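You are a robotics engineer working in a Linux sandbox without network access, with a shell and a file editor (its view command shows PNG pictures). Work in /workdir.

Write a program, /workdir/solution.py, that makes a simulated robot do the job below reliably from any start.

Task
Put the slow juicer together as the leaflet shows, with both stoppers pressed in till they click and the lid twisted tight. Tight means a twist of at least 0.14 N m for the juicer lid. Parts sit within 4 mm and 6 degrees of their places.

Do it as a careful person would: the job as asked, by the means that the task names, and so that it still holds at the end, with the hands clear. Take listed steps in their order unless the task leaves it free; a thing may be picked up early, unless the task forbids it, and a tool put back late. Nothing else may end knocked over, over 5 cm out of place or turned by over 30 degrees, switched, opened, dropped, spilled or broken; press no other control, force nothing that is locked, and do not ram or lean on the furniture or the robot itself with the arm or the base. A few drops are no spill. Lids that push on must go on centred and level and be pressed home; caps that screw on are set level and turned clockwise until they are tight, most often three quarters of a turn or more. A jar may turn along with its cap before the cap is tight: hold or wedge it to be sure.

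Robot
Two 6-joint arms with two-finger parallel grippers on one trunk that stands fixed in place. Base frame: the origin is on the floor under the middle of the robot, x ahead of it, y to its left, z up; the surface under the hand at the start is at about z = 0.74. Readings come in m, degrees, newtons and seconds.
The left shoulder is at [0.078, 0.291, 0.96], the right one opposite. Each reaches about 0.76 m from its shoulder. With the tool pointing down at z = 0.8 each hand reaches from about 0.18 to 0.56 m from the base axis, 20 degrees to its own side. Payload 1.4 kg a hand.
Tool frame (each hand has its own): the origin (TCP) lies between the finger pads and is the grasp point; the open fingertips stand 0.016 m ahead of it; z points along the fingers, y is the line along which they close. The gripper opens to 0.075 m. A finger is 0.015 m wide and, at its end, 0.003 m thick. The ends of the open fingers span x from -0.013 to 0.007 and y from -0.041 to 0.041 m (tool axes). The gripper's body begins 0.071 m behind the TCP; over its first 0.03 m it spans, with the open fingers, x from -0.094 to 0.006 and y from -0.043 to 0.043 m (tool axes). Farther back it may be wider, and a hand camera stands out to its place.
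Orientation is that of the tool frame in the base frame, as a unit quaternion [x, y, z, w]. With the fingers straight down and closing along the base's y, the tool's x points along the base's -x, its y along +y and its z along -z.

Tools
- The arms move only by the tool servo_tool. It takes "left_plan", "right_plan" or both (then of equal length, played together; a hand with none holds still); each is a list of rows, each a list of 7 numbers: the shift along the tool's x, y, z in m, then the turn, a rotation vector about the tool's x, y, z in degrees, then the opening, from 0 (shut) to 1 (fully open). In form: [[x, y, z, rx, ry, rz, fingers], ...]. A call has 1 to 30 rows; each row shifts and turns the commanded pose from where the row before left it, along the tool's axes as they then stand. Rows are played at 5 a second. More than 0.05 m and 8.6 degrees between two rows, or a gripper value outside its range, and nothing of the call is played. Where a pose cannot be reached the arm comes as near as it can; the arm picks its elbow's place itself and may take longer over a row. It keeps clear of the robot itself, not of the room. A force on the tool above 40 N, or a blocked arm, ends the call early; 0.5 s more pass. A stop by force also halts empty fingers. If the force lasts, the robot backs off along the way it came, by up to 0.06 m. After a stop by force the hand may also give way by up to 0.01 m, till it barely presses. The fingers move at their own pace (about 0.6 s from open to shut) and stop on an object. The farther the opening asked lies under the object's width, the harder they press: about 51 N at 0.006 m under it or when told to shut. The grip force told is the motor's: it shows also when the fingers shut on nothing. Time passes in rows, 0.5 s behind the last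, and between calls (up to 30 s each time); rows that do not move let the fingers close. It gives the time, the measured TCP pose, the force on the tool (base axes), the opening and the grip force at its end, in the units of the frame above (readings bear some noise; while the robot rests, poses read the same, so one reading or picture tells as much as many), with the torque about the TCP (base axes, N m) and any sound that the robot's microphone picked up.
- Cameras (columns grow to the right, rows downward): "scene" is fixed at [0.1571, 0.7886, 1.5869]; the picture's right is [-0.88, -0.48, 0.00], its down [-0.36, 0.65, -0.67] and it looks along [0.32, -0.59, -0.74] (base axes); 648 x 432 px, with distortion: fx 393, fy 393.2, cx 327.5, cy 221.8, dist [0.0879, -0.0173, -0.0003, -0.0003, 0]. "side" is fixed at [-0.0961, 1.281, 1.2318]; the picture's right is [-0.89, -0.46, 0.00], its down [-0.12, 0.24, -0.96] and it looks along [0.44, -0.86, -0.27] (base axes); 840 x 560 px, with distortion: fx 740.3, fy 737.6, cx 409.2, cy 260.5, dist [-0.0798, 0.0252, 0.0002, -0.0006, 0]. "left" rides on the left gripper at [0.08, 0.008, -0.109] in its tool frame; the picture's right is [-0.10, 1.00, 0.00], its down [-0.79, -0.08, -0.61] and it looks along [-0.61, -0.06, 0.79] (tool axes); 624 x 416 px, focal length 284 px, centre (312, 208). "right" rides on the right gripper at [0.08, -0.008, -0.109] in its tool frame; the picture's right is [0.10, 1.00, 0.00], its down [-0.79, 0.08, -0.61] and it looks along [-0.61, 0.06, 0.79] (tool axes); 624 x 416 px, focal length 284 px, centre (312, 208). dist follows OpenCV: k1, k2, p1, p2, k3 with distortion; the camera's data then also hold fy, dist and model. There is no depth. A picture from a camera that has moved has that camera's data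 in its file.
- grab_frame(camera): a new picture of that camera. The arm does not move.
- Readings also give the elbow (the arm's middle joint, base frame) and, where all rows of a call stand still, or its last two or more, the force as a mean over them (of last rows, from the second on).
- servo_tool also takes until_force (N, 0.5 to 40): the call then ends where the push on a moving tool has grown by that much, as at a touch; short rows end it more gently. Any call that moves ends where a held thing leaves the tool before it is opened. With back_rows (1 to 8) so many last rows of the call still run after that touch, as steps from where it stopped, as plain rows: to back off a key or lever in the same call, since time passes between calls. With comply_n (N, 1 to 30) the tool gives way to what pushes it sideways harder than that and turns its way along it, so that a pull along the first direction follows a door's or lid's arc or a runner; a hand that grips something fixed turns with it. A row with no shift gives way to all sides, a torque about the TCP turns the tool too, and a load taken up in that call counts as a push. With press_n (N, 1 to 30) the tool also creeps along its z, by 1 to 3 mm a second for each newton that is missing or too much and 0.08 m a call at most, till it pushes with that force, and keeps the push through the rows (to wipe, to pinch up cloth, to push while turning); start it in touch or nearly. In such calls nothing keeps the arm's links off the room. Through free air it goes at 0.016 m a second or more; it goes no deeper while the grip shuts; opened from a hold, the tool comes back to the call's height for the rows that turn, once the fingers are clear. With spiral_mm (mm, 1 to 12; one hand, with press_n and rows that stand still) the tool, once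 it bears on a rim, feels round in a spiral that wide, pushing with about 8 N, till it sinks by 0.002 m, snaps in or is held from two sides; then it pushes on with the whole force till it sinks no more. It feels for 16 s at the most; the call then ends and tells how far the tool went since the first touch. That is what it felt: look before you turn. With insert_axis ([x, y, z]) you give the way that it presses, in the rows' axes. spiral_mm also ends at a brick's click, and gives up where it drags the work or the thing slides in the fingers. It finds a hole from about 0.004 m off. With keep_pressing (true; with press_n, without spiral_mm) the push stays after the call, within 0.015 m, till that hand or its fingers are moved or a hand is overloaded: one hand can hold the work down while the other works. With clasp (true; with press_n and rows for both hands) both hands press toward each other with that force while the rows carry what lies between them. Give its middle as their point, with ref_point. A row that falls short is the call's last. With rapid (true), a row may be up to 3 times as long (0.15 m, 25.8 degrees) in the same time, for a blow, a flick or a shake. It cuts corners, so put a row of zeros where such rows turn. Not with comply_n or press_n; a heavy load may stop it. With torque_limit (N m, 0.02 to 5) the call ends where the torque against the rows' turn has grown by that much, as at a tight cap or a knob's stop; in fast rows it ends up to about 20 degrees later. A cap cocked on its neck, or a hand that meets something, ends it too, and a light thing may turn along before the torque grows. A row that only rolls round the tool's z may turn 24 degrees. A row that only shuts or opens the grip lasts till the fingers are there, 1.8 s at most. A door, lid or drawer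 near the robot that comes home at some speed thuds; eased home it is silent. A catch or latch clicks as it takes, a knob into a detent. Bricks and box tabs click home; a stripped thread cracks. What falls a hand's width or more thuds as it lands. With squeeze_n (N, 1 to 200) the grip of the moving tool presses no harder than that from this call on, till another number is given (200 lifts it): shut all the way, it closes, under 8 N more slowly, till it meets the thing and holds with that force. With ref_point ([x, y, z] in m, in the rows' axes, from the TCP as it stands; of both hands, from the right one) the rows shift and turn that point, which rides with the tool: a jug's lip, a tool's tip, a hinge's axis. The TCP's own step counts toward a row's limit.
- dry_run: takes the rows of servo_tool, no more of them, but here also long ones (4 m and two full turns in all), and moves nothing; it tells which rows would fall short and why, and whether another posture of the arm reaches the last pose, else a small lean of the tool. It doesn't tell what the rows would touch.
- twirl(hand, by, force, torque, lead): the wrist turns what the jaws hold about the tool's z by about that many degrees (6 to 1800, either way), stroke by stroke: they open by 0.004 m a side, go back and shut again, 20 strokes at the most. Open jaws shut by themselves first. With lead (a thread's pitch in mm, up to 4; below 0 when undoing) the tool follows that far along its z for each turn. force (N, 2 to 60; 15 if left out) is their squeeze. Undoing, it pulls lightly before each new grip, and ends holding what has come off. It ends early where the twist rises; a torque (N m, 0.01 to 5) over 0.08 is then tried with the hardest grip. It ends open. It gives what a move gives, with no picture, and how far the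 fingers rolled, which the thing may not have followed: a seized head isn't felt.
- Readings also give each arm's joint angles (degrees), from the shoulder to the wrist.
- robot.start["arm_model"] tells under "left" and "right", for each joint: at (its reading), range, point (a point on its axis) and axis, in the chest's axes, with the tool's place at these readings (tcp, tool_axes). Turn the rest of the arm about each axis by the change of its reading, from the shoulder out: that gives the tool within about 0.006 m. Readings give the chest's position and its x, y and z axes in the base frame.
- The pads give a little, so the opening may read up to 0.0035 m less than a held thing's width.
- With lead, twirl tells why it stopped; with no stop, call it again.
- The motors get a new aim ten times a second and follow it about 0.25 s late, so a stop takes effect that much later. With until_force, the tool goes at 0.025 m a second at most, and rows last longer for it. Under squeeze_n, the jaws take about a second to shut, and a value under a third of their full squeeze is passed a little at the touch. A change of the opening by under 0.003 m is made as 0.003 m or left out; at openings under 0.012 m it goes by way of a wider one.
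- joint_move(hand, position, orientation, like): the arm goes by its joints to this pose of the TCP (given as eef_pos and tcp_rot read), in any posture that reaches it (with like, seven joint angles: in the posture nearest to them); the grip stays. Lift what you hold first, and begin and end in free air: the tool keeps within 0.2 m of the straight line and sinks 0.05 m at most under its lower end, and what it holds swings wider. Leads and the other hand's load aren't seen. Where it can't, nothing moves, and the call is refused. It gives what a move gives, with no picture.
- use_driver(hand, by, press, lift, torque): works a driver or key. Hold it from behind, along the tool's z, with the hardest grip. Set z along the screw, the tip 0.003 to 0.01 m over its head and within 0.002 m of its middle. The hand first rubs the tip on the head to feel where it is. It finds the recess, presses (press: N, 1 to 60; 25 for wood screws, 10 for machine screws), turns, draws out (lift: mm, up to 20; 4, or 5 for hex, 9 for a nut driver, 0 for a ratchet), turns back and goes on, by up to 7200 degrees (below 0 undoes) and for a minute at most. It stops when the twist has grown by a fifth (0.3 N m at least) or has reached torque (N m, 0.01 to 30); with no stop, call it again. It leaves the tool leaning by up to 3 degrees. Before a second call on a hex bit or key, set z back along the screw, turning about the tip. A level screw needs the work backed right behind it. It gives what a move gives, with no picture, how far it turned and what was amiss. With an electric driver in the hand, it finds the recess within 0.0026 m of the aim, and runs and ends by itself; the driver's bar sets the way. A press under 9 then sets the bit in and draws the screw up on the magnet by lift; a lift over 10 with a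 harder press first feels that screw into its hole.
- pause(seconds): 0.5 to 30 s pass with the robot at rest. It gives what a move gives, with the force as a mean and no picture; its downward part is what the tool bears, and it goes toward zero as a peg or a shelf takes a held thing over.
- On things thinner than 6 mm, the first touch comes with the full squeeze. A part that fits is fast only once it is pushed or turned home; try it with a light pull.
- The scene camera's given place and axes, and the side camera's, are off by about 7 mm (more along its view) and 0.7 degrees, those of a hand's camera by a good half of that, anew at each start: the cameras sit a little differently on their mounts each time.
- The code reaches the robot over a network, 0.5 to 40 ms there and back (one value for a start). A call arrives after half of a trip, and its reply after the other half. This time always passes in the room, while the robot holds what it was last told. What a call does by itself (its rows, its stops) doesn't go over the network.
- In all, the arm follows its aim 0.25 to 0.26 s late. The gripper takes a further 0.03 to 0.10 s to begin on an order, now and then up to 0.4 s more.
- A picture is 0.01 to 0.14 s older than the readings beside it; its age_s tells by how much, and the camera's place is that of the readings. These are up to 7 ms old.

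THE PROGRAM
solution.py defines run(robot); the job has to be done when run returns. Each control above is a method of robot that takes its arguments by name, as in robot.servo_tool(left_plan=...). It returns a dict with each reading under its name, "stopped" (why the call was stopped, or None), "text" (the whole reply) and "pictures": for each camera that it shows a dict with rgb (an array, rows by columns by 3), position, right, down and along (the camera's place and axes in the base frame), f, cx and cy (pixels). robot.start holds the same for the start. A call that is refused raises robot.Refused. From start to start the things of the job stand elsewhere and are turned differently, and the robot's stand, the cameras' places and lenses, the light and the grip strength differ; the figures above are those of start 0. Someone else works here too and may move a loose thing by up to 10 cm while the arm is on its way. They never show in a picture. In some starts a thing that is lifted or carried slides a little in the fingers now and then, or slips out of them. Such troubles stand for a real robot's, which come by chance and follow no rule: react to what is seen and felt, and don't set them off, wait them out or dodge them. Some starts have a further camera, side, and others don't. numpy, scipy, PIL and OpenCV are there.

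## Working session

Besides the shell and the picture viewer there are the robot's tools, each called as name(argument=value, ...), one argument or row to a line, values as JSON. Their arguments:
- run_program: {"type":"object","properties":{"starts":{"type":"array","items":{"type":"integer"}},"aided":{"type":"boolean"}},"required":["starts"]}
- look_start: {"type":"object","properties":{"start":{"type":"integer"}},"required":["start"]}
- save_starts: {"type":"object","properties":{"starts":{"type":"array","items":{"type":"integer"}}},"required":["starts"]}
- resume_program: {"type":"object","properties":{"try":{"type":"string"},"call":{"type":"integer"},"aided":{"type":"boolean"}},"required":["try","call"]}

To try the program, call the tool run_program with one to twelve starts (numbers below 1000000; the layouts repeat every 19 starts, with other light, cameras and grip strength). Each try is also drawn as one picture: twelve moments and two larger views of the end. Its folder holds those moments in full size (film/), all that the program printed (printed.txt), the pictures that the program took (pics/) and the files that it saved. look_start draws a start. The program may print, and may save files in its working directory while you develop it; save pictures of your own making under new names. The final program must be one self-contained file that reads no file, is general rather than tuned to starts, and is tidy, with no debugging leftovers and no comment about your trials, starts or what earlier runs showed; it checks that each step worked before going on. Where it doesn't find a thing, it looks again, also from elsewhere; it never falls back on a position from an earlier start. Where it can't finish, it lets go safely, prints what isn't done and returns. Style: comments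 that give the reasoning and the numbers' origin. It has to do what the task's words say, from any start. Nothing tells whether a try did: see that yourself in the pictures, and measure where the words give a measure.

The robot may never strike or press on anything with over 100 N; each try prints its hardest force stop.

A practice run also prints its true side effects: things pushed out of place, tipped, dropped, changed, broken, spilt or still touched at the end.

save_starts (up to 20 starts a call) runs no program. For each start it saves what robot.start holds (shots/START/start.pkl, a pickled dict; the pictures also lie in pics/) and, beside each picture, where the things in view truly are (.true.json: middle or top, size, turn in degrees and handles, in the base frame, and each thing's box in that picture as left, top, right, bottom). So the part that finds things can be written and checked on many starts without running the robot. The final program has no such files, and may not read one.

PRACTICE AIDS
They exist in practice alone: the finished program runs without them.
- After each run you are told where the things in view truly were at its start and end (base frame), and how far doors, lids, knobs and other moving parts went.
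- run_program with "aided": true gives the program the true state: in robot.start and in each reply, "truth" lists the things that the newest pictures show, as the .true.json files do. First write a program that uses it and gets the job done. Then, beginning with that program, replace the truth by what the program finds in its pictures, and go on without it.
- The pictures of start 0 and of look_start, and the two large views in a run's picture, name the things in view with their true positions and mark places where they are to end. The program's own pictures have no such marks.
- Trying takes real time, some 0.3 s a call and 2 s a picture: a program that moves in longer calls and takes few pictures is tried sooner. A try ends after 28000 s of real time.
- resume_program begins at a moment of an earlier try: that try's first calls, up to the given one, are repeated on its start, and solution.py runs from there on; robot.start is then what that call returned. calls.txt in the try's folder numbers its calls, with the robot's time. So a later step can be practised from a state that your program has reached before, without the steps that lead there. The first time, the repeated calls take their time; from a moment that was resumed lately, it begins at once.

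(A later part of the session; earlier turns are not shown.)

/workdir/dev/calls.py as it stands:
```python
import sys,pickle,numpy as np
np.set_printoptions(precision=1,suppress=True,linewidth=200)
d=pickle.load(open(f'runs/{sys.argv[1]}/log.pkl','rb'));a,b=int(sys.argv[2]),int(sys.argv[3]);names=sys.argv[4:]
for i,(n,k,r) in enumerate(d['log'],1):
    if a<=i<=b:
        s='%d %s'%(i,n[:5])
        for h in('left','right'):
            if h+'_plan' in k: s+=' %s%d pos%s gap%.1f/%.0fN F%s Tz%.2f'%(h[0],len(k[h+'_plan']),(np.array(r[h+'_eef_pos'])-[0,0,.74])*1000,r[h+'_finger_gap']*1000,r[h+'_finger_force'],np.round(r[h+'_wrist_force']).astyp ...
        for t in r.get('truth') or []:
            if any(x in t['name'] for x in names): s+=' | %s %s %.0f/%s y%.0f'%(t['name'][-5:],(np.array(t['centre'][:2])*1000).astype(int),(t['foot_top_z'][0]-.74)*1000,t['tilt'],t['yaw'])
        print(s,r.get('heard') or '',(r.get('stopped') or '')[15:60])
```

run_program(
  starts=[38,40,42,46,41,43],
  aided=true,
)

```text
start 38: the program ran to its end; ended at 486 s after 352 calls; force stops 0; side effects: none; picture: runs/024_start38/film.png
truly, at the start (base frame, m): juicer base middle [0.589, 0.145, 0.818], turned -80.0 degrees; juice cup middle [0.389, -0.37, 0.783], turned 37.0 degrees; pulp cup middle [0.348, 0.374, 0.783], turned 19.0 degrees; cup sieve middle [0.416, 0.01, 0.752], turned -77.0 degrees; juicer bowl middle [0.642, 0.453, 0.769], turned -129.0 degrees; shaft seal middle [0.369, -0.072, 0.744], turned -175.0 degrees; wiper cage middle [0.454, 0.376, 0.773], turned -88.0 degrees; juicing screen middle [0.441, 0.55, 0.779], turned 132.0 degrees; auger middle [0.385, 0.232, 0.784], turned -171.0 degrees; hopper middle [0.531, -0.33, 0.762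], turned -109.0 degrees; pusher middle [0.494, -0.144, 0.788], turned 0.0 degrees; spout stopper middle [0.431, 0.075, 0.75], turned -13.0 degrees; spout stopper middle [0.328, 0.063, 0.75], turned -126.0 degrees; juicer lid middle [0.62, -0.164, 0.792], turned -167.0 degrees
truly, at the end (base frame, m): juicer base middle [0.589, 0.145, 0.818], turned -80.0 degrees; juice cup middle [0.605, 0.048, 0.795], turned 86.0 degrees; pulp cup middle [0.573, 0.241, 0.795], turned -51.0 degrees; cup sieve middle [0.606, 0.049, 0.836], turned -78.0 degrees; juicer bowl middle [0.589, 0.146, 0.894], turned -82.0 degrees; shaft seal middle [0.589, 0.145, 0.873], turned -126.0 degrees; wiper cage middle [0.588, 0.146, 0.902], turned -82.0 degrees; juicing screen middle [0.589, 0.146, 0.908], turned 69.0 degrees; auger middle [0.589, 0.145, 0.921], turned 165.0 degrees; hopper middle [0.531, -0.33, 0.762], turned -109.0 degrees; pusher middle [0.494, -0.144, 0.788], turned 0.0 degrees; spout stopper middle [0.577, 0.225, 0.896], turned 15.0 degrees; spout stopper middle [0.6, 0.067, 0.896], turned -149.0 degrees; juicer lid middle [0.589, 0.146, 0.97], turned 152.0 degrees; juicer leaflet middle [0.867, -0.135, 0.873], turned -89.0 degrees
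pulcup juicup sie bow sea cag scr aug pulsto juisto [352 the left hand can't reach that far]
calls 352 real 708 cpu 73

start 40: the program ran to its end; ended at 441 s after 314 calls; force stops 0; side effects: none; picture: runs/024_start40/film.png
truly, at the start (base frame, m): juicer base middle [0.427, -0.013, 0.818], turned 178.0 degrees; juice cup middle [0.338, -0.319, 0.783], turned -7.0 degrees; pulp cup middle [0.233, 0.068, 0.783], turned -161.0 degrees; cup sieve middle [0.394, -0.155, 0.752], turned 126.0 degrees; juicer bowl middle [0.57, 0.186, 0.769], turned 164.0 degrees; shaft seal middle [0.232, -0.115, 0.744], turned 64.0 degrees; wiper cage middle [0.371, 0.178, 0.773], turned -109.0 degrees; juicing screen middle [0.257, 0.319, 0.779], turned 79.0 degrees; auger middle [0.222, -0.224, 0.784], turned -154.0 degrees; hopper middle [0.415, -0.494, 0.762], turned 29.0 degrees; pusher middle [0.529, -0.512, 0.788], turned 108.0 degrees; spout stopper middle [0.289, -0.456, 0.75], turned 8.0 degrees; spout stopper middle [0.24, -0.374, 0.75], turned 159.0 degrees; juicer lid middle [0.456, -0.285, 0.792], turned -169.0 degrees
truly, at the end (base frame, m): juicer base middle [0.427, -0.013, 0.818], turned 178.0 degrees; juice cup middle [0.33, -0.008, 0.795], turned 21.0 degrees; pulp cup middle [0.525, -0.017, 0.795], turned -143.0 degrees; cup sieve middle [0.33, -0.006, 0.836], turned 123.0 degrees; juicer bowl middle [0.428, -0.012, 0.894], turned 177.0 degrees; wiper cage middle [0.428, -0.013, 0.902], turned 177.0 degrees; juicing screen middle [0.429, -0.012, 0.908], turned 85.0 degrees; auger middle [0.427, -0.012, 0.921], turned -131.0 degrees; hopper middle [0.415, -0.494, 0.762], turned 29.0 degrees; pusher middle [0.529, -0.512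, 0.788], turned 108.0 degrees; spout stopper middle [0.289, -0.456, 0.75], turned 8.0 degrees; spout stopper middle [0.24, -0.374, 0.75], turned 159.0 degrees; juicer lid middle [0.456, -0.285, 0.792], turned -169.0 degrees; juicer leaflet middle [0.71, -0.307, 0.873], turned -91.0 degrees
pulcup juicup sie bow sea? sea cag scr [314 the left hand can't reach that far]
calls 314 real 607 cpu 73

start 42: the program ran to its end; ended at 176 s after 97 calls; force stops 0; side effects: none; picture: runs/024_start42/film.png
truly, at the start (base frame, m): juicer base middle [0.497, 0.002, 0.818], turned -98.0 degrees; juice cup middle [0.268, -0.164, 0.783], turned -89.0 degrees; pulp cup middle [0.318, 0.107, 0.783], turned 165.0 degrees; cup sieve middle [0.341, -0.293, 0.752], turned -97.0 degrees; juicer bowl middle [0.554, 0.313, 0.769], turned -12.0 degrees; shaft seal middle [0.315, -0.086, 0.744], turned 168.0 degrees; wiper cage middle [0.353, 0.253, 0.773], turned -81.0 degrees; juicing screen middle [0.342, 0.417, 0.779], turned 113.0 degrees; auger middle [0.495, -0.375, 0.784], turned -95.0 degrees; hopper middle [0.27, -0.387, 0.762], turned -87.0 degrees; pusher middle [0.289, -0.016, 0.788], turned 177.0 degrees; spout stopper middle [0.371, -0.071, 0.75], turned 48.0 degrees; spout stopper middle [0.367, -0.119, 0.75], turned -19.0 degrees; juicer lid middle [0.512, -0.252, 0.792], turned 100.0 degrees
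truly, at the end (base frame, m): juicer base middle [0.497, 0.002, 0.818], turned -98.0 degrees; juice cup middle [0.217, -0.101, 0.767], turned -125.0 degrees; pulp cup middle [0.51, 0.098, 0.795], turned 148.0 degrees; cup sieve middle [0.341, -0.293, 0.752], turned -97.0 degrees; juicer bowl middle [0.554, 0.313, 0.769], turned -12.0 degrees; shaft seal middle [0.315, -0.086, 0.744], turned 168.0 degrees; wiper cage middle [0.353, 0.253, 0.773], turned -81.0 degrees; juicing screen middle [0.342, 0.417, 0.779], turned 113.0 degrees; auger middle [0.495, -0.375, 0.784], turned -95.0 degrees; hopper middle [0.27, -0.387, 0.762], turned -87.0 degrees; pusher middle [0.289, -0.016, 0.788], turned 177.0 degrees; spout stopper middle [0.371, -0.071, 0.75], turned 48.0 degrees; spout stopper middle [0.367, -0.119, 0.75], turned -19.0 degrees; juicer lid middle [0.512, -0.252, 0.792], turned 100.0 degrees
pulcup [73 a part has slipped out of the fingers] [97 the juice cup is nowhere to be seen standing]
calls 97 real 254 cpu 52

start 46: the program ran to its end; ended at 332 s after 215 calls; force stops 0; side effects: none; picture: runs/024_start46/film.png
truly, at the start (base frame, m): juicer base middle [0.456, 0.019, 0.818], turned -65.0 degrees; juice cup middle [0.344, -0.51, 0.783], turned 75.0 degrees; pulp cup middle [0.259, 0.089, 0.783], turned -17.0 degrees; cup sieve middle [0.255, -0.06, 0.752], turned -23.0 degrees; juicer bowl middle [0.59, 0.328, 0.769], turned -89.0 degrees; shaft seal middle [0.216, 0.021, 0.744], turned 12.0 degrees; wiper cage middle [0.252, 0.265, 0.773], turned 131.0 degrees; juicing screen middle [0.421, 0.32, 0.779], turned 70.0 degrees; auger middle [0.394, -0.393, 0.784], turned -71.0 degrees; hopper middle [0.521,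 -0.418, 0.762], turned -48.0 degrees; pusher middle [0.249, -0.227, 0.788], turned -7.0 degrees; spout stopper middle [0.184, -0.056, 0.75], turned -20.0 degrees; spout stopper middle [0.225, -0.409, 0.75], turned -111.0 degrees; juicer lid middle [0.414, -0.248, 0.792], turned 77.0 degrees
truly, at the end (base frame, m): juicer base middle [0.456, 0.019, 0.818], turned -65.0 degrees; juice cup middle [0.498, -0.069, 0.795], turned -179.0 degrees; pulp cup middle [0.415, 0.108, 0.795], turned -2.0 degrees; cup sieve middle [0.499, -0.07, 0.836], turned 22.0 degrees; juicer bowl middle [0.456, 0.021, 0.894], turned -64.0 degrees; shaft seal middle [0.458, 0.017, 0.895], turned 156.0 degrees; wiper cage middle [0.252, 0.265, 0.773], turned 131.0 degrees; juicing screen middle [0.421, 0.32, 0.779], turned 70.0 degrees; auger middle [0.394, -0.393, 0.784], turned -71.0 degrees; hopper middle [0.521, -0.418, 0.762], turned -48.0 degrees; pusher middle [0.249, -0.227, 0.788], turned -7.0 degrees; spout stopper middle [0.184, -0.056, 0.75], turned -20.0 degrees; spout stopper middle [0.225, -0.409, 0.75], turned -111.0 degrees; juicer lid middle [0.414, -0.248, 0.792], turned 77.0 degrees; juicer leaflet middle [0.729, -0.249, 0.873], turned -83.0 degrees
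[40 the pulp cup isn't where it was] pulcup juicup sie bow sea? [188 the seal isn't where it was] [215 the seal is nowhere to be seen standing]
calls 215 real 410 cpu 70

start 41: the program ran to its end; ended at 196 s after 103 calls; force stops 0; side effects: none; picture: runs/024_start41/film.png
truly, at the start (base frame, m): juicer base middle [0.591, 0.053, 0.818], turned 81.0 degrees; juice cup middle [0.537, -0.389, 0.783], turned 9.0 degrees; pulp cup middle [0.364, 0.409, 0.783], turned 143.0 degrees; cup sieve middle [0.365, 0.072, 0.752], turned 155.0 degrees; juicer bowl middle [0.635, 0.39, 0.769], turned 83.0 degrees; shaft seal middle [0.396, 0.172, 0.744], turned 93.0 degrees; wiper cage middle [0.472, 0.267, 0.773], turned 1.0 degrees; juicing screen middle [0.488, 0.419, 0.779], turned -59.0 degrees; auger middle [0.411, -0.051, 0.784], turned -10.0 degrees; hopper middle [0.674, -0.428, 0.762], turned 18.0 degrees; pusher middle [0.482, -0.238, 0.788], turned -87.0 degrees; spout stopper middle [0.457, 0.132, 0.75], turned 123.0 degrees; spout stopper middle [0.37, -0.132, 0.75], turned 34.0 degrees; juicer lid middle [0.655, -0.26, 0.792], turned 88.0 degrees
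truly, at the end (base frame, m): juicer base middle [0.591, 0.053, 0.818], turned 81.0 degrees; juice cup middle [0.473, -0.763, 0.027], turned 121.0 degrees; pulp cup middle [0.576, -0.045, 0.795], turned 114.0 degrees; cup sieve middle [0.365, 0.072, 0.752], turned 155.0 degrees; juicer bowl middle [0.635, 0.39, 0.769], turned 83.0 degrees; shaft seal middle [0.396, 0.172, 0.744], turned 93.0 degrees; wiper cage middle [0.472, 0.267, 0.773], turned 1.0 degrees; juicing screen middle [0.488, 0.419, 0.779], turned -59.0 degrees; auger middle [0.411, -0.051, 0.784], turned -10.0 degrees; hopper middle [0.674, -0.428, 0.762], turned 18.0 degrees; pusher middle [0.482, -0.238, 0.788], turned -87.0 degrees; spout stopper middle [0.457, 0.132, 0.75], turned 123.0 degrees; spout stopper middle [0.37, -0.132, 0.75], turned 34.0 degrees; juicer lid middle [0.66, -0.257, 0.792], turned 88.0 degrees
pulcup [77 a part has slipped out of the fingers] [103 the juice cup is nowhere to be seen standing]
calls 103 real 277 cpu 62

start 43: the program ran to its end; ended at 875 s after 548 calls; force stops 0; side effects: none; picture: runs/024_start43/film.png
truly, at the start (base frame, m): juicer base middle [0.49, 0.11, 0.818], turned 1.0 degrees; juice cup middle [0.311, -0.396, 0.783], turned 150.0 degrees; pulp cup middle [0.204, 0.214, 0.783], turned -94.0 degrees; cup sieve middle [0.27, 0.073, 0.752], turned -157.0 degrees; juicer bowl middle [0.554, 0.325, 0.769], turned 171.0 degrees; shaft seal middle [0.2, -0.026, 0.744], turned 122.0 degrees; wiper cage middle [0.304, 0.252, 0.773], turned -89.0 degrees; juicing screen middle [0.242, 0.396, 0.779], turned -152.0 degrees; auger middle [0.274, -0.27, 0.784], turned 81.0 degrees; hopper middle [0.512, -0.36, 0.762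], turned -1.0 degrees; pusher middle [0.53, -0.256, 0.788], turned 153.0 degrees; spout stopper middle [0.314, 0.161, 0.75], turned -65.0 degrees; spout stopper middle [0.401, 0.002, 0.75], turned 139.0 degrees; juicer lid middle [0.453, -0.114, 0.792], turned -4.0 degrees
truly, at the end (base frame, m): juicer base middle [0.49, 0.11, 0.818], turned 1.0 degrees; juice cup middle [0.588, 0.11, 0.795], turned -110.0 degrees; pulp cup middle [0.392, 0.108, 0.795], turned 136.0 degrees; cup sieve middle [0.59, 0.11, 0.836], turned -116.0 degrees; juicer bowl middle [0.488, 0.11, 0.894], turned 1.0 degrees; wiper cage middle [0.488, 0.11, 0.902], turned -179.0 degrees; juicing screen middle [0.488, 0.111, 0.908], turned 121.0 degrees; auger middle [0.489, 0.11, 0.921], turned 126.0 degrees; hopper middle [0.512, -0.36, 0.762], turned -1.0 degrees; pusher middle [0.53, -0.256, 0.788], turned 153.0 degrees; spout stopper middle [0.568, 0.111, 0.896], turned -24.0 degrees; spout stopper middle [0.408, 0.109, 0.896], turned 149.0 degrees; juicer lid middle [0.453, -0.114, 0.792], turned -4.0 degrees; juicer leaflet middle [0.747, -0.189, 0.873], turned -90.0 degrees
pulcup juicup? juicup sie bow sea? sea cag scr aug pulsto juisto [379 the lid isn't where it was] <sought 404 lid at[> [407 the lid isn't where it was] <sought 435 lid at[> [438 the lid isn't where it was] <sought 464 lid at[> [467 the lid isn't where it was] <sought 492 lid at[> [495 the lid isn't where it was] <sought 520 lid at[> [523 the lid isn't where it was] <sought 548 lid at[> [548 the lid isn't in its place]
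calls 548 real 1038 cpu 162
```

```bash
cd /workdir; python3 dev/calls.py 024_start42 64 76 "juice cup" | cut -c1-170; echo; python3 dev/calls.py 024_start41 68 80 "juice cup"| cut -c1-170; grep "== .* juice cup" runs/024_start4[12]/trace.txt; echo; python3 dev/calls.py 023_start46 94 98 "sieve"| cut -c1-170
```

```text
64 servo r14 pos[ 256.9 -179.   126.7] gap74.0/0N F[-2 -2 -1] Tz0.02 | e cup [ 268 -164] 0/0 y-89  
65 grab_ | e cup [ 268 -164] 0/0 y-89  
66 servo r4 pos[ 262.3 -171.6  103. ] gap74.0/0N F[0 0 1] Tz-0.01 | e cup [ 268 -164] 0/0 y-89  
67 grab_ | e cup [ 268 -164] 0/0 y-89  
68 servo r3 pos[ 263.6 -168.3   86.9] gap74.0/0N F[ 0 -1  2] Tz0.04 | e cup [ 268 -164] 0/0 y-89  
69 servo r3 pos[ 265.6 -168.2   77.9] gap74.0/0N F[0 0 2] Tz-0.01 | e cup [ 268 -164] 0/0 y-89  
70 grab_ | e cup [ 268 -164] 0/0 y-89  
71 servo r3 pos[ 265.8 -169.3   78.7] gap74.0/0N F[ 1  1 -1] Tz-0.03 | e cup [ 268 -164] 0/0 y-89  
72 servo r1 pos[ 266.2 -169.5   78.6] gap56.2/16N F[0 1 0] Tz0.03 | e cup [ 268 -164] 0/0 y-89  
73 servo r5 pos[ 266.1 -170.3  119. ] gap35.1/0N F[-2 -1  0] Tz0.03 | e cup [ 218 -100] -8/89 y-124  5 (right hand): the held thing left the tool;
74 servo r1 pos[ 266.3 -169.9  119.3] gap45.1/0N F[1 0 0] Tz0.01 | e cup [ 217 -101] -9/89 y-125  
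75 grab_ | e cup [ 217 -101] -9/89 y-125  
76 grab_ | e cup [ 217 -101] -9/89 y-125  

68 servo r4 pos[ 527.3 -391.9  113.9] gap74.7/0N F[-4  2  0] Tz0.02 | e cup [ 537 -389] 0/0 y9  
69 grab_ | e cup [ 537 -389] 0/0 y9  
70 servo r3 pos[ 529.9 -391.4   99.2] gap74.7/0N F[0 0 2] Tz-0.01 | e cup [ 537 -389] 0/0 y9  
71 servo r3 pos[ 531.6 -392.8   90.1] gap74.7/0N F[-2  0 -1] Tz0.01 | e cup [ 537 -389] 0/0 y9  
72 grab_ | e cup [ 537 -389] 0/0 y9  
73 servo r3 pos[ 531.7 -392.8   89.3] gap74.7/0N F[-1  1  0] Tz-0.03 | e cup [ 537 -389] 0/0 y9  
74 servo r1 pos[ 532.8 -393.6   89.8] gap55.7/18N F[ 0 -1  1] Tz0.02 | e cup [ 537 -389] 0/0 y9  
75 servo r5 pos[ 532.  -393.   128.1] gap55.7/18N F[ 0  0 -2] Tz0.02 | e cup [ 536 -389] 37/0 y9  
76 grab_ | e cup [ 536 -389] 37/0 y9  
77 servo r19 pos[ 503.6 -273.9  216.5] gap27.7/0N F[ 1 -1  0] Tz0.01 | e cup [ 581 -460] -3/88 y15 thud 6 (right hand): the held thing left the tool;
78 servo r1 pos[ 503.6 -273.9  216.5] gap37.8/0N F[1 1 0] Tz0.02 | e cup [ 585 -564] -14/88 y-94  
79 grab_ | e cup [ 585 -564] -14/88 y-94  
80 grab_ | e cup [ 585 -569] -14/88 y-94  
runs/024_start41/trace.txt:== 64 juice cup right tilt25 cost4.4 via [ 440. -140.]
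runs/024_start42/trace.txt:== 62 juice cup right tilt25 cost1.3 

94 grab_ | sieve [255 -60] 0/0 y-23  
95 servo r3 pos[247.3 -63.6  32.8] gap75.0/0N F[1 0 0] Tz-0.02 | sieve [255 -60] 0/0 y-23  
96 servo r1 pos[247.8 -63.4  33.3] gap56.1/18N F[1 0 1] Tz-0.03 | sieve [255 -60] 0/0 y-23  
97 servo r5 pos[247.9 -63.6  73.6] gap50.2/0N F[ 1  1 -2] Tz-0.02 | sieve [229 -65] -7/23 y36  5 (right hand): the held thing left the tool;
98 servo r1 pos[248.  -63.6  73.5] gap60.3/0N F[-1 -1  1] Tz0.01 | sieve [232 -53] 0/0 y107  
```

```bash
cd /workdir && for s in 38 40 46 43; do echo "#### $s"; sed -n '/== [0-9]* seal/,/== [0-9]* cage/p' runs/024_start$s/trace.txt | cut -c1-140 | grep -v "look.* at\[\|held.* at\["; done; tail -8 runs/024_start38/trace.txt | cut -c1-140; tail -6 runs/024_start40/trace.txt| cut -c1-140; grep -A8 "== 377 lid" runs/024_start43/trace.txt | cut -c1-140
```

```text
#### 38
== 146 seal left tilt30 cost4.6 
    held 159 q0.50 n38 j1 L1  off[ 0.8 -0.2 69. ] lean0 err[ 1  0 -1] foot198 tilt0 gap25.4
    held 162 q0.53 n37 j1 L1  off[ 0.8 -0.2 36.4] lean0 err[ 1  0 -1] foot166 tilt0 gap25.4
    held 166 q0.50 n44 j0 L1  off[-0.4  0.1 24.3] lean0 err[ 1  0 -1] foot154 tilt0 gap27.5
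  descend 166 True aside [0. 0.] F [ 5. -2.  4.]
  finished 173 True  off[-5.4  2.1 -9.8] lean2 err[ -5   2 -11] foot129 tilt0 F [-2.  1. 22.] T [-1.6 -2.  -0.2]
    look 177 q0.42 n53 j24 L1  off[-2.4  0.2  0.5] lean2 err[-2  0  0] foot129 tilt0 gap38.2
  moved 177 seal True
== 177 cage left tilt35 cost2.5 
#### 40
== 143 seal right tilt15 cost7.3 
   [147]  {'the right forearm leant on something, up to 10 N': ''}
   [149]  {'the right forearm leant on something, up to 15 N': ''}
   [150]  {'the right forearm leant on something, up to 12 N': ''}
   [152]  {'the right forearm leant on something, up to 7 N': ''}
   [153]  {'the right forearm leant on something, up to 6 N': ''}
   [154]  {'the right forearm leant on something, up to 4 N': ''}
   [155]  {'the right forearm leant on something, up to 12 N': ''}
   [156]  {'the right forearm leant on something, up to 6 N': ''}
    held 160 q0.75 n55 j0 L0S  off[ 1.3  0.  71.1] lean0 err[-2  0 -3] foot202 tilt1 gap24.1
    held 163 q0.72 n55 j0 L0S  off[-0.1 -0.9 34.6] lean0 err[-1  0 -3] foot165 tilt1 gap24.1
    held 167 q0.74 n49 j2 L0S  off[-0.1  1.3 22.7] lean1 err[-1 -1 -3] foot154 tilt1 gap24.1
  descend 167 True aside [0. 0.] F [-1.  0.  1.]
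  finished 172 True  off[-1.8 -3.  14.1] lean1 err[ -3  -4 -11] foot152 tilt5 F [ 0.  4. 27.] T [-0.5 14.3 -3.1]
    look 176 q0.63 n48 j17 L1  off[-0.6 -0.1 19.2] lean1 err[-1 -1 -5] foot152 tilt5 gap38.1
  moved 176 seal False
== 176 seal right tilt25 cost2.0 
    look 178 q0.79 n61 j7 L1  off[ 0.3 -0.4 23.5] lean2 err[-1 -1 -1] foot152 tilt5 gap46.2
    look 180 q0.79 n67 j2 L1  off[ 0.2 -0.5 23.7] lean2 err[-1 -1 -1] foot152 tilt5 gap46.2
    look 183 q0.66 n72 j1 L1  off[ 0.3 -0.5 23.6] lean2 err[ 0 -1 -1] foot152 tilt5 gap46.2
    held 187 q0.58 n48 j2 L1  off[ 1.1  0.4 67.5] lean3 err[ 0  0 -1] foot196 tilt5 gap26.5
    held 189 q0.56 n47 j1 L1  off[ 0.4 -0.5 69.2] lean0 err[ 0  1 -1] foot199 tilt2 gap26.5
    held 192 q0.58 n48 j0 L1  off[-0.2  0.6 36.6] lean0 err[ 1  1 -2] foot167 tilt2 gap26.5
    held 196 q0.54 n43 j0 L1  off[-0.1  0.8 21.8] lean0 err[ 1  1 -3] foot152 tilt2 gap26.5
  descend 196 True aside [0. 0.] F [0. 0. 1.]
  finished 203 True  off[-3.9 -3.3 -9.1] lean1 err[ -4  -3 -10] foot129 tilt1 F [-0. -2. 24.] T [ 2.1 -1.6 -0.3]
    look 207 q0.51 n56 j21 L1  off[-1.5 -1.4  0.8] lean1 err[-1 -1  0] foot129 tilt1 gap37.7
  moved 207 seal True
== 207 cage left tilt25 cost2.5 
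#### 46
== 152 seal left tilt15 cost6.7 
    held 165 q0.45 n53 j2 L1  off[-0.4 -1.9 69.8] lean1 err[ 0  0 -2] foot200 tilt1 gap24.6
    held 168 q0.44 n51 j1 L1  off[ 0.   0.1 36.3] lean1 err[ 0  0 -2] foot166 tilt1 gap24.6
    held 172 q0.47 n45 j1 L1  off[ 0.8 -0.2 23.2] lean0 err[ 0  1 -2] foot154 tilt1 gap24.6
  descend 172 True aside [0. 0.] F [2. 0. 2.]
  finished 177 True  off[-3.1 -0.4 14.3] lean1 err[ -4   2 -12] foot154 tilt2 F [ 2. -0. 27.] T [13.6  6.5 -1.9]
    look 181 q0.50 n47 j22 L1  off[ 1.4 -2.2 19. ] lean1 err[ 0  0 -4] foot145 tilt22 gap37.4
  moved 181 seal False
== 181 seal left tilt25 cost2.0 
    look 183 q0.35 n57 j3 L1  off[ 1.1 -2.3 18.7] lean1 err[-1  0 -4] foot145 tilt22 gap45.5
    look 185 q0.34 n64 j2 L1  off[ 1.  -2.2 18.8] lean1 err[-1  0 -4] foot145 tilt22 gap45.5
  !! 188 confirm Lost the seal isn't where it was
  !! 215 seek Trouble the seal is nowhere to be seen standing
END the seal is nowhere to be seen standing
#### 43
== 172 seal left tilt15 cost7.4 
    held 185 q0.49 n51 j1 L1  off[-0.3  1.  73.3] lean1 err[ 1  1 -2] foot204 tilt0 gap24.6
    held 188 q0.51 n51 j1 L1  off[-0.5 -0.2 35.9] lean0 err[ 1  1 -3] foot166 tilt1 gap24.6
    held 192 q0.51 n49 j0 L1  off[ 0.8  0.1 23. ] lean0 err[ 1  1 -3] foot154 tilt1 gap24.6
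  descend 192 True aside [0. 0.] F [0. 1. 1.]
  finished 196 True  off[-1.7 -0.3 17.7] lean0 err[-2  0 -8] foot154 tilt2 F [-2.  2. 25.] T [11.7  1.9 -1.7]
    look 200 q0.73 n47 j12 L1  off[ 0.4  0.5 22.9] lean1 err[ 1  1 -3] foot154 tilt2 gap37.8
  moved 200 seal False
== 200 seal left tilt25 cost2.9 
    look 202 q0.76 n62 j7 L1  off[ 0.3 -0.2 25.4] lean1 err[0 0 0] foot154 tilt2 gap45.9
    look 204 q0.77 n67 j2 L1  off[ 0.3 -0.2 25.5] lean2 err[0 0 0] foot154 tilt2 gap45.9
    look 207 q0.71 n72 j1 L1  off[ 0.3 -0.2 25.2] lean2 err[0 0 0] foot154 tilt2 gap45.9
    held 211 q0.49 n49 j6 L1  off[ 1.9 -0.9 67.8] lean2 err[ 1  0 -1] foot197 tilt2 gap24.6
    held 213 q0.53 n48 j5 L1  off[ 2.2 -0.9 71.6] lean1 err[ 2 -1 -2] foot201 tilt1 gap24.6
    held 216 q0.55 n49 j2 L1  off[ 0.1 -0.5 36.1] lean0 err[ 2  0 -3] foot166 tilt2 gap24.6
    held 220 q0.66 n45 j4 L1  off[ 0.5 -0.5 22.6] lean1 err[ 3  0 -3] foot153 tilt1 gap27.0
  descend 220 True aside [0. 0.] F [ 2. -0.  5.]
  finished 227 True  off[-4.3  1.2 -8.7] lean1 err[-3  1 -9] foot129 tilt0 F [-2.  2. 24.] T [-2.1 -1.7 -0.2]
    look 231 q0.55 n56 j19 L1  off[-1.5  0.4  0.4] lean1 err[-1  0  0] foot129 tilt0 gap37.5
  moved 231 seal True
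== 231 cage left tilt25 cost2.8 
    look 328 q0.42 n415 j1 L1  at[ 620. -164.   -0.] err[-1 -1 -1] foot0 tilt0 gap60.8
    held 332 q0.53 n408 j1 L1  at[ 617. -161.   34.] err[0 0 0] foot31 tilt1 gap41.2
    held 334 q0.54 n409 j0 L1  off[-3.4 -1.1 60.3] lean0 err[2 0 0] foot234 tilt1 gap41.2
    held 337 q0.53 n330 j0 L1  off[-3.   0.1 24.8] lean0 err[ 2  0 -2] foot200 tilt0 gap41.2
    held 343 q0.55 n209 j2 L1  off[1.  0.2 4.1] lean0 err[ 1  0 -1] foot179 tilt1 gap41.2
  descend 343 True aside [0. 0.] F [1. 1. 2.]
  !! 352 tighten_lid NoWay the left hand can't reach that far
END the left hand can't reach that far
  descend 288 True aside [0. 0.] F [ 1. -2.  0.]
    held 311 q0.54 n14 j0 L1  off[-0.3  1.1 -0.9] lean0 err[ 0  0 -1] foot137 tilt0 gap17.0
  descend 311 True aside [0 0] F [ 2. -2.  2.]
  finished 312 True  off[-1.4  0.9 -2.3] lean1 err[-1  0 -3] foot137 tilt0 F [-1.  3.  2.] T [ 0.7 -1.7  0. ]
  !! 314 move NoWay the left hand can't reach that far
END the left hand can't reach that far
== 377 lid left tilt45 cost3.0 
  !! 379 confirm Lost the lid isn't where it was
  sought 404 lid  at[ 445. -117.   -0.] err[ 0 -2 -1] foot0 tilt0
  relocated 404 lid  at[ 445. -117.   -0.] err[ 0 -2 -1] foot0 tilt0
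== 404 lid left tilt45 cost3.0 
  !! 407 confirm Lost the lid isn't where it was
  sought 435 lid  at[ 444. -116.   -0.] err[ 0 -1  0] foot0 tilt0
  relocated 435 lid  at[ 444. -116.   -0.] err[ 0 -1  0] foot0 tilt0
== 435 lid left tilt45 cost3.0 
```

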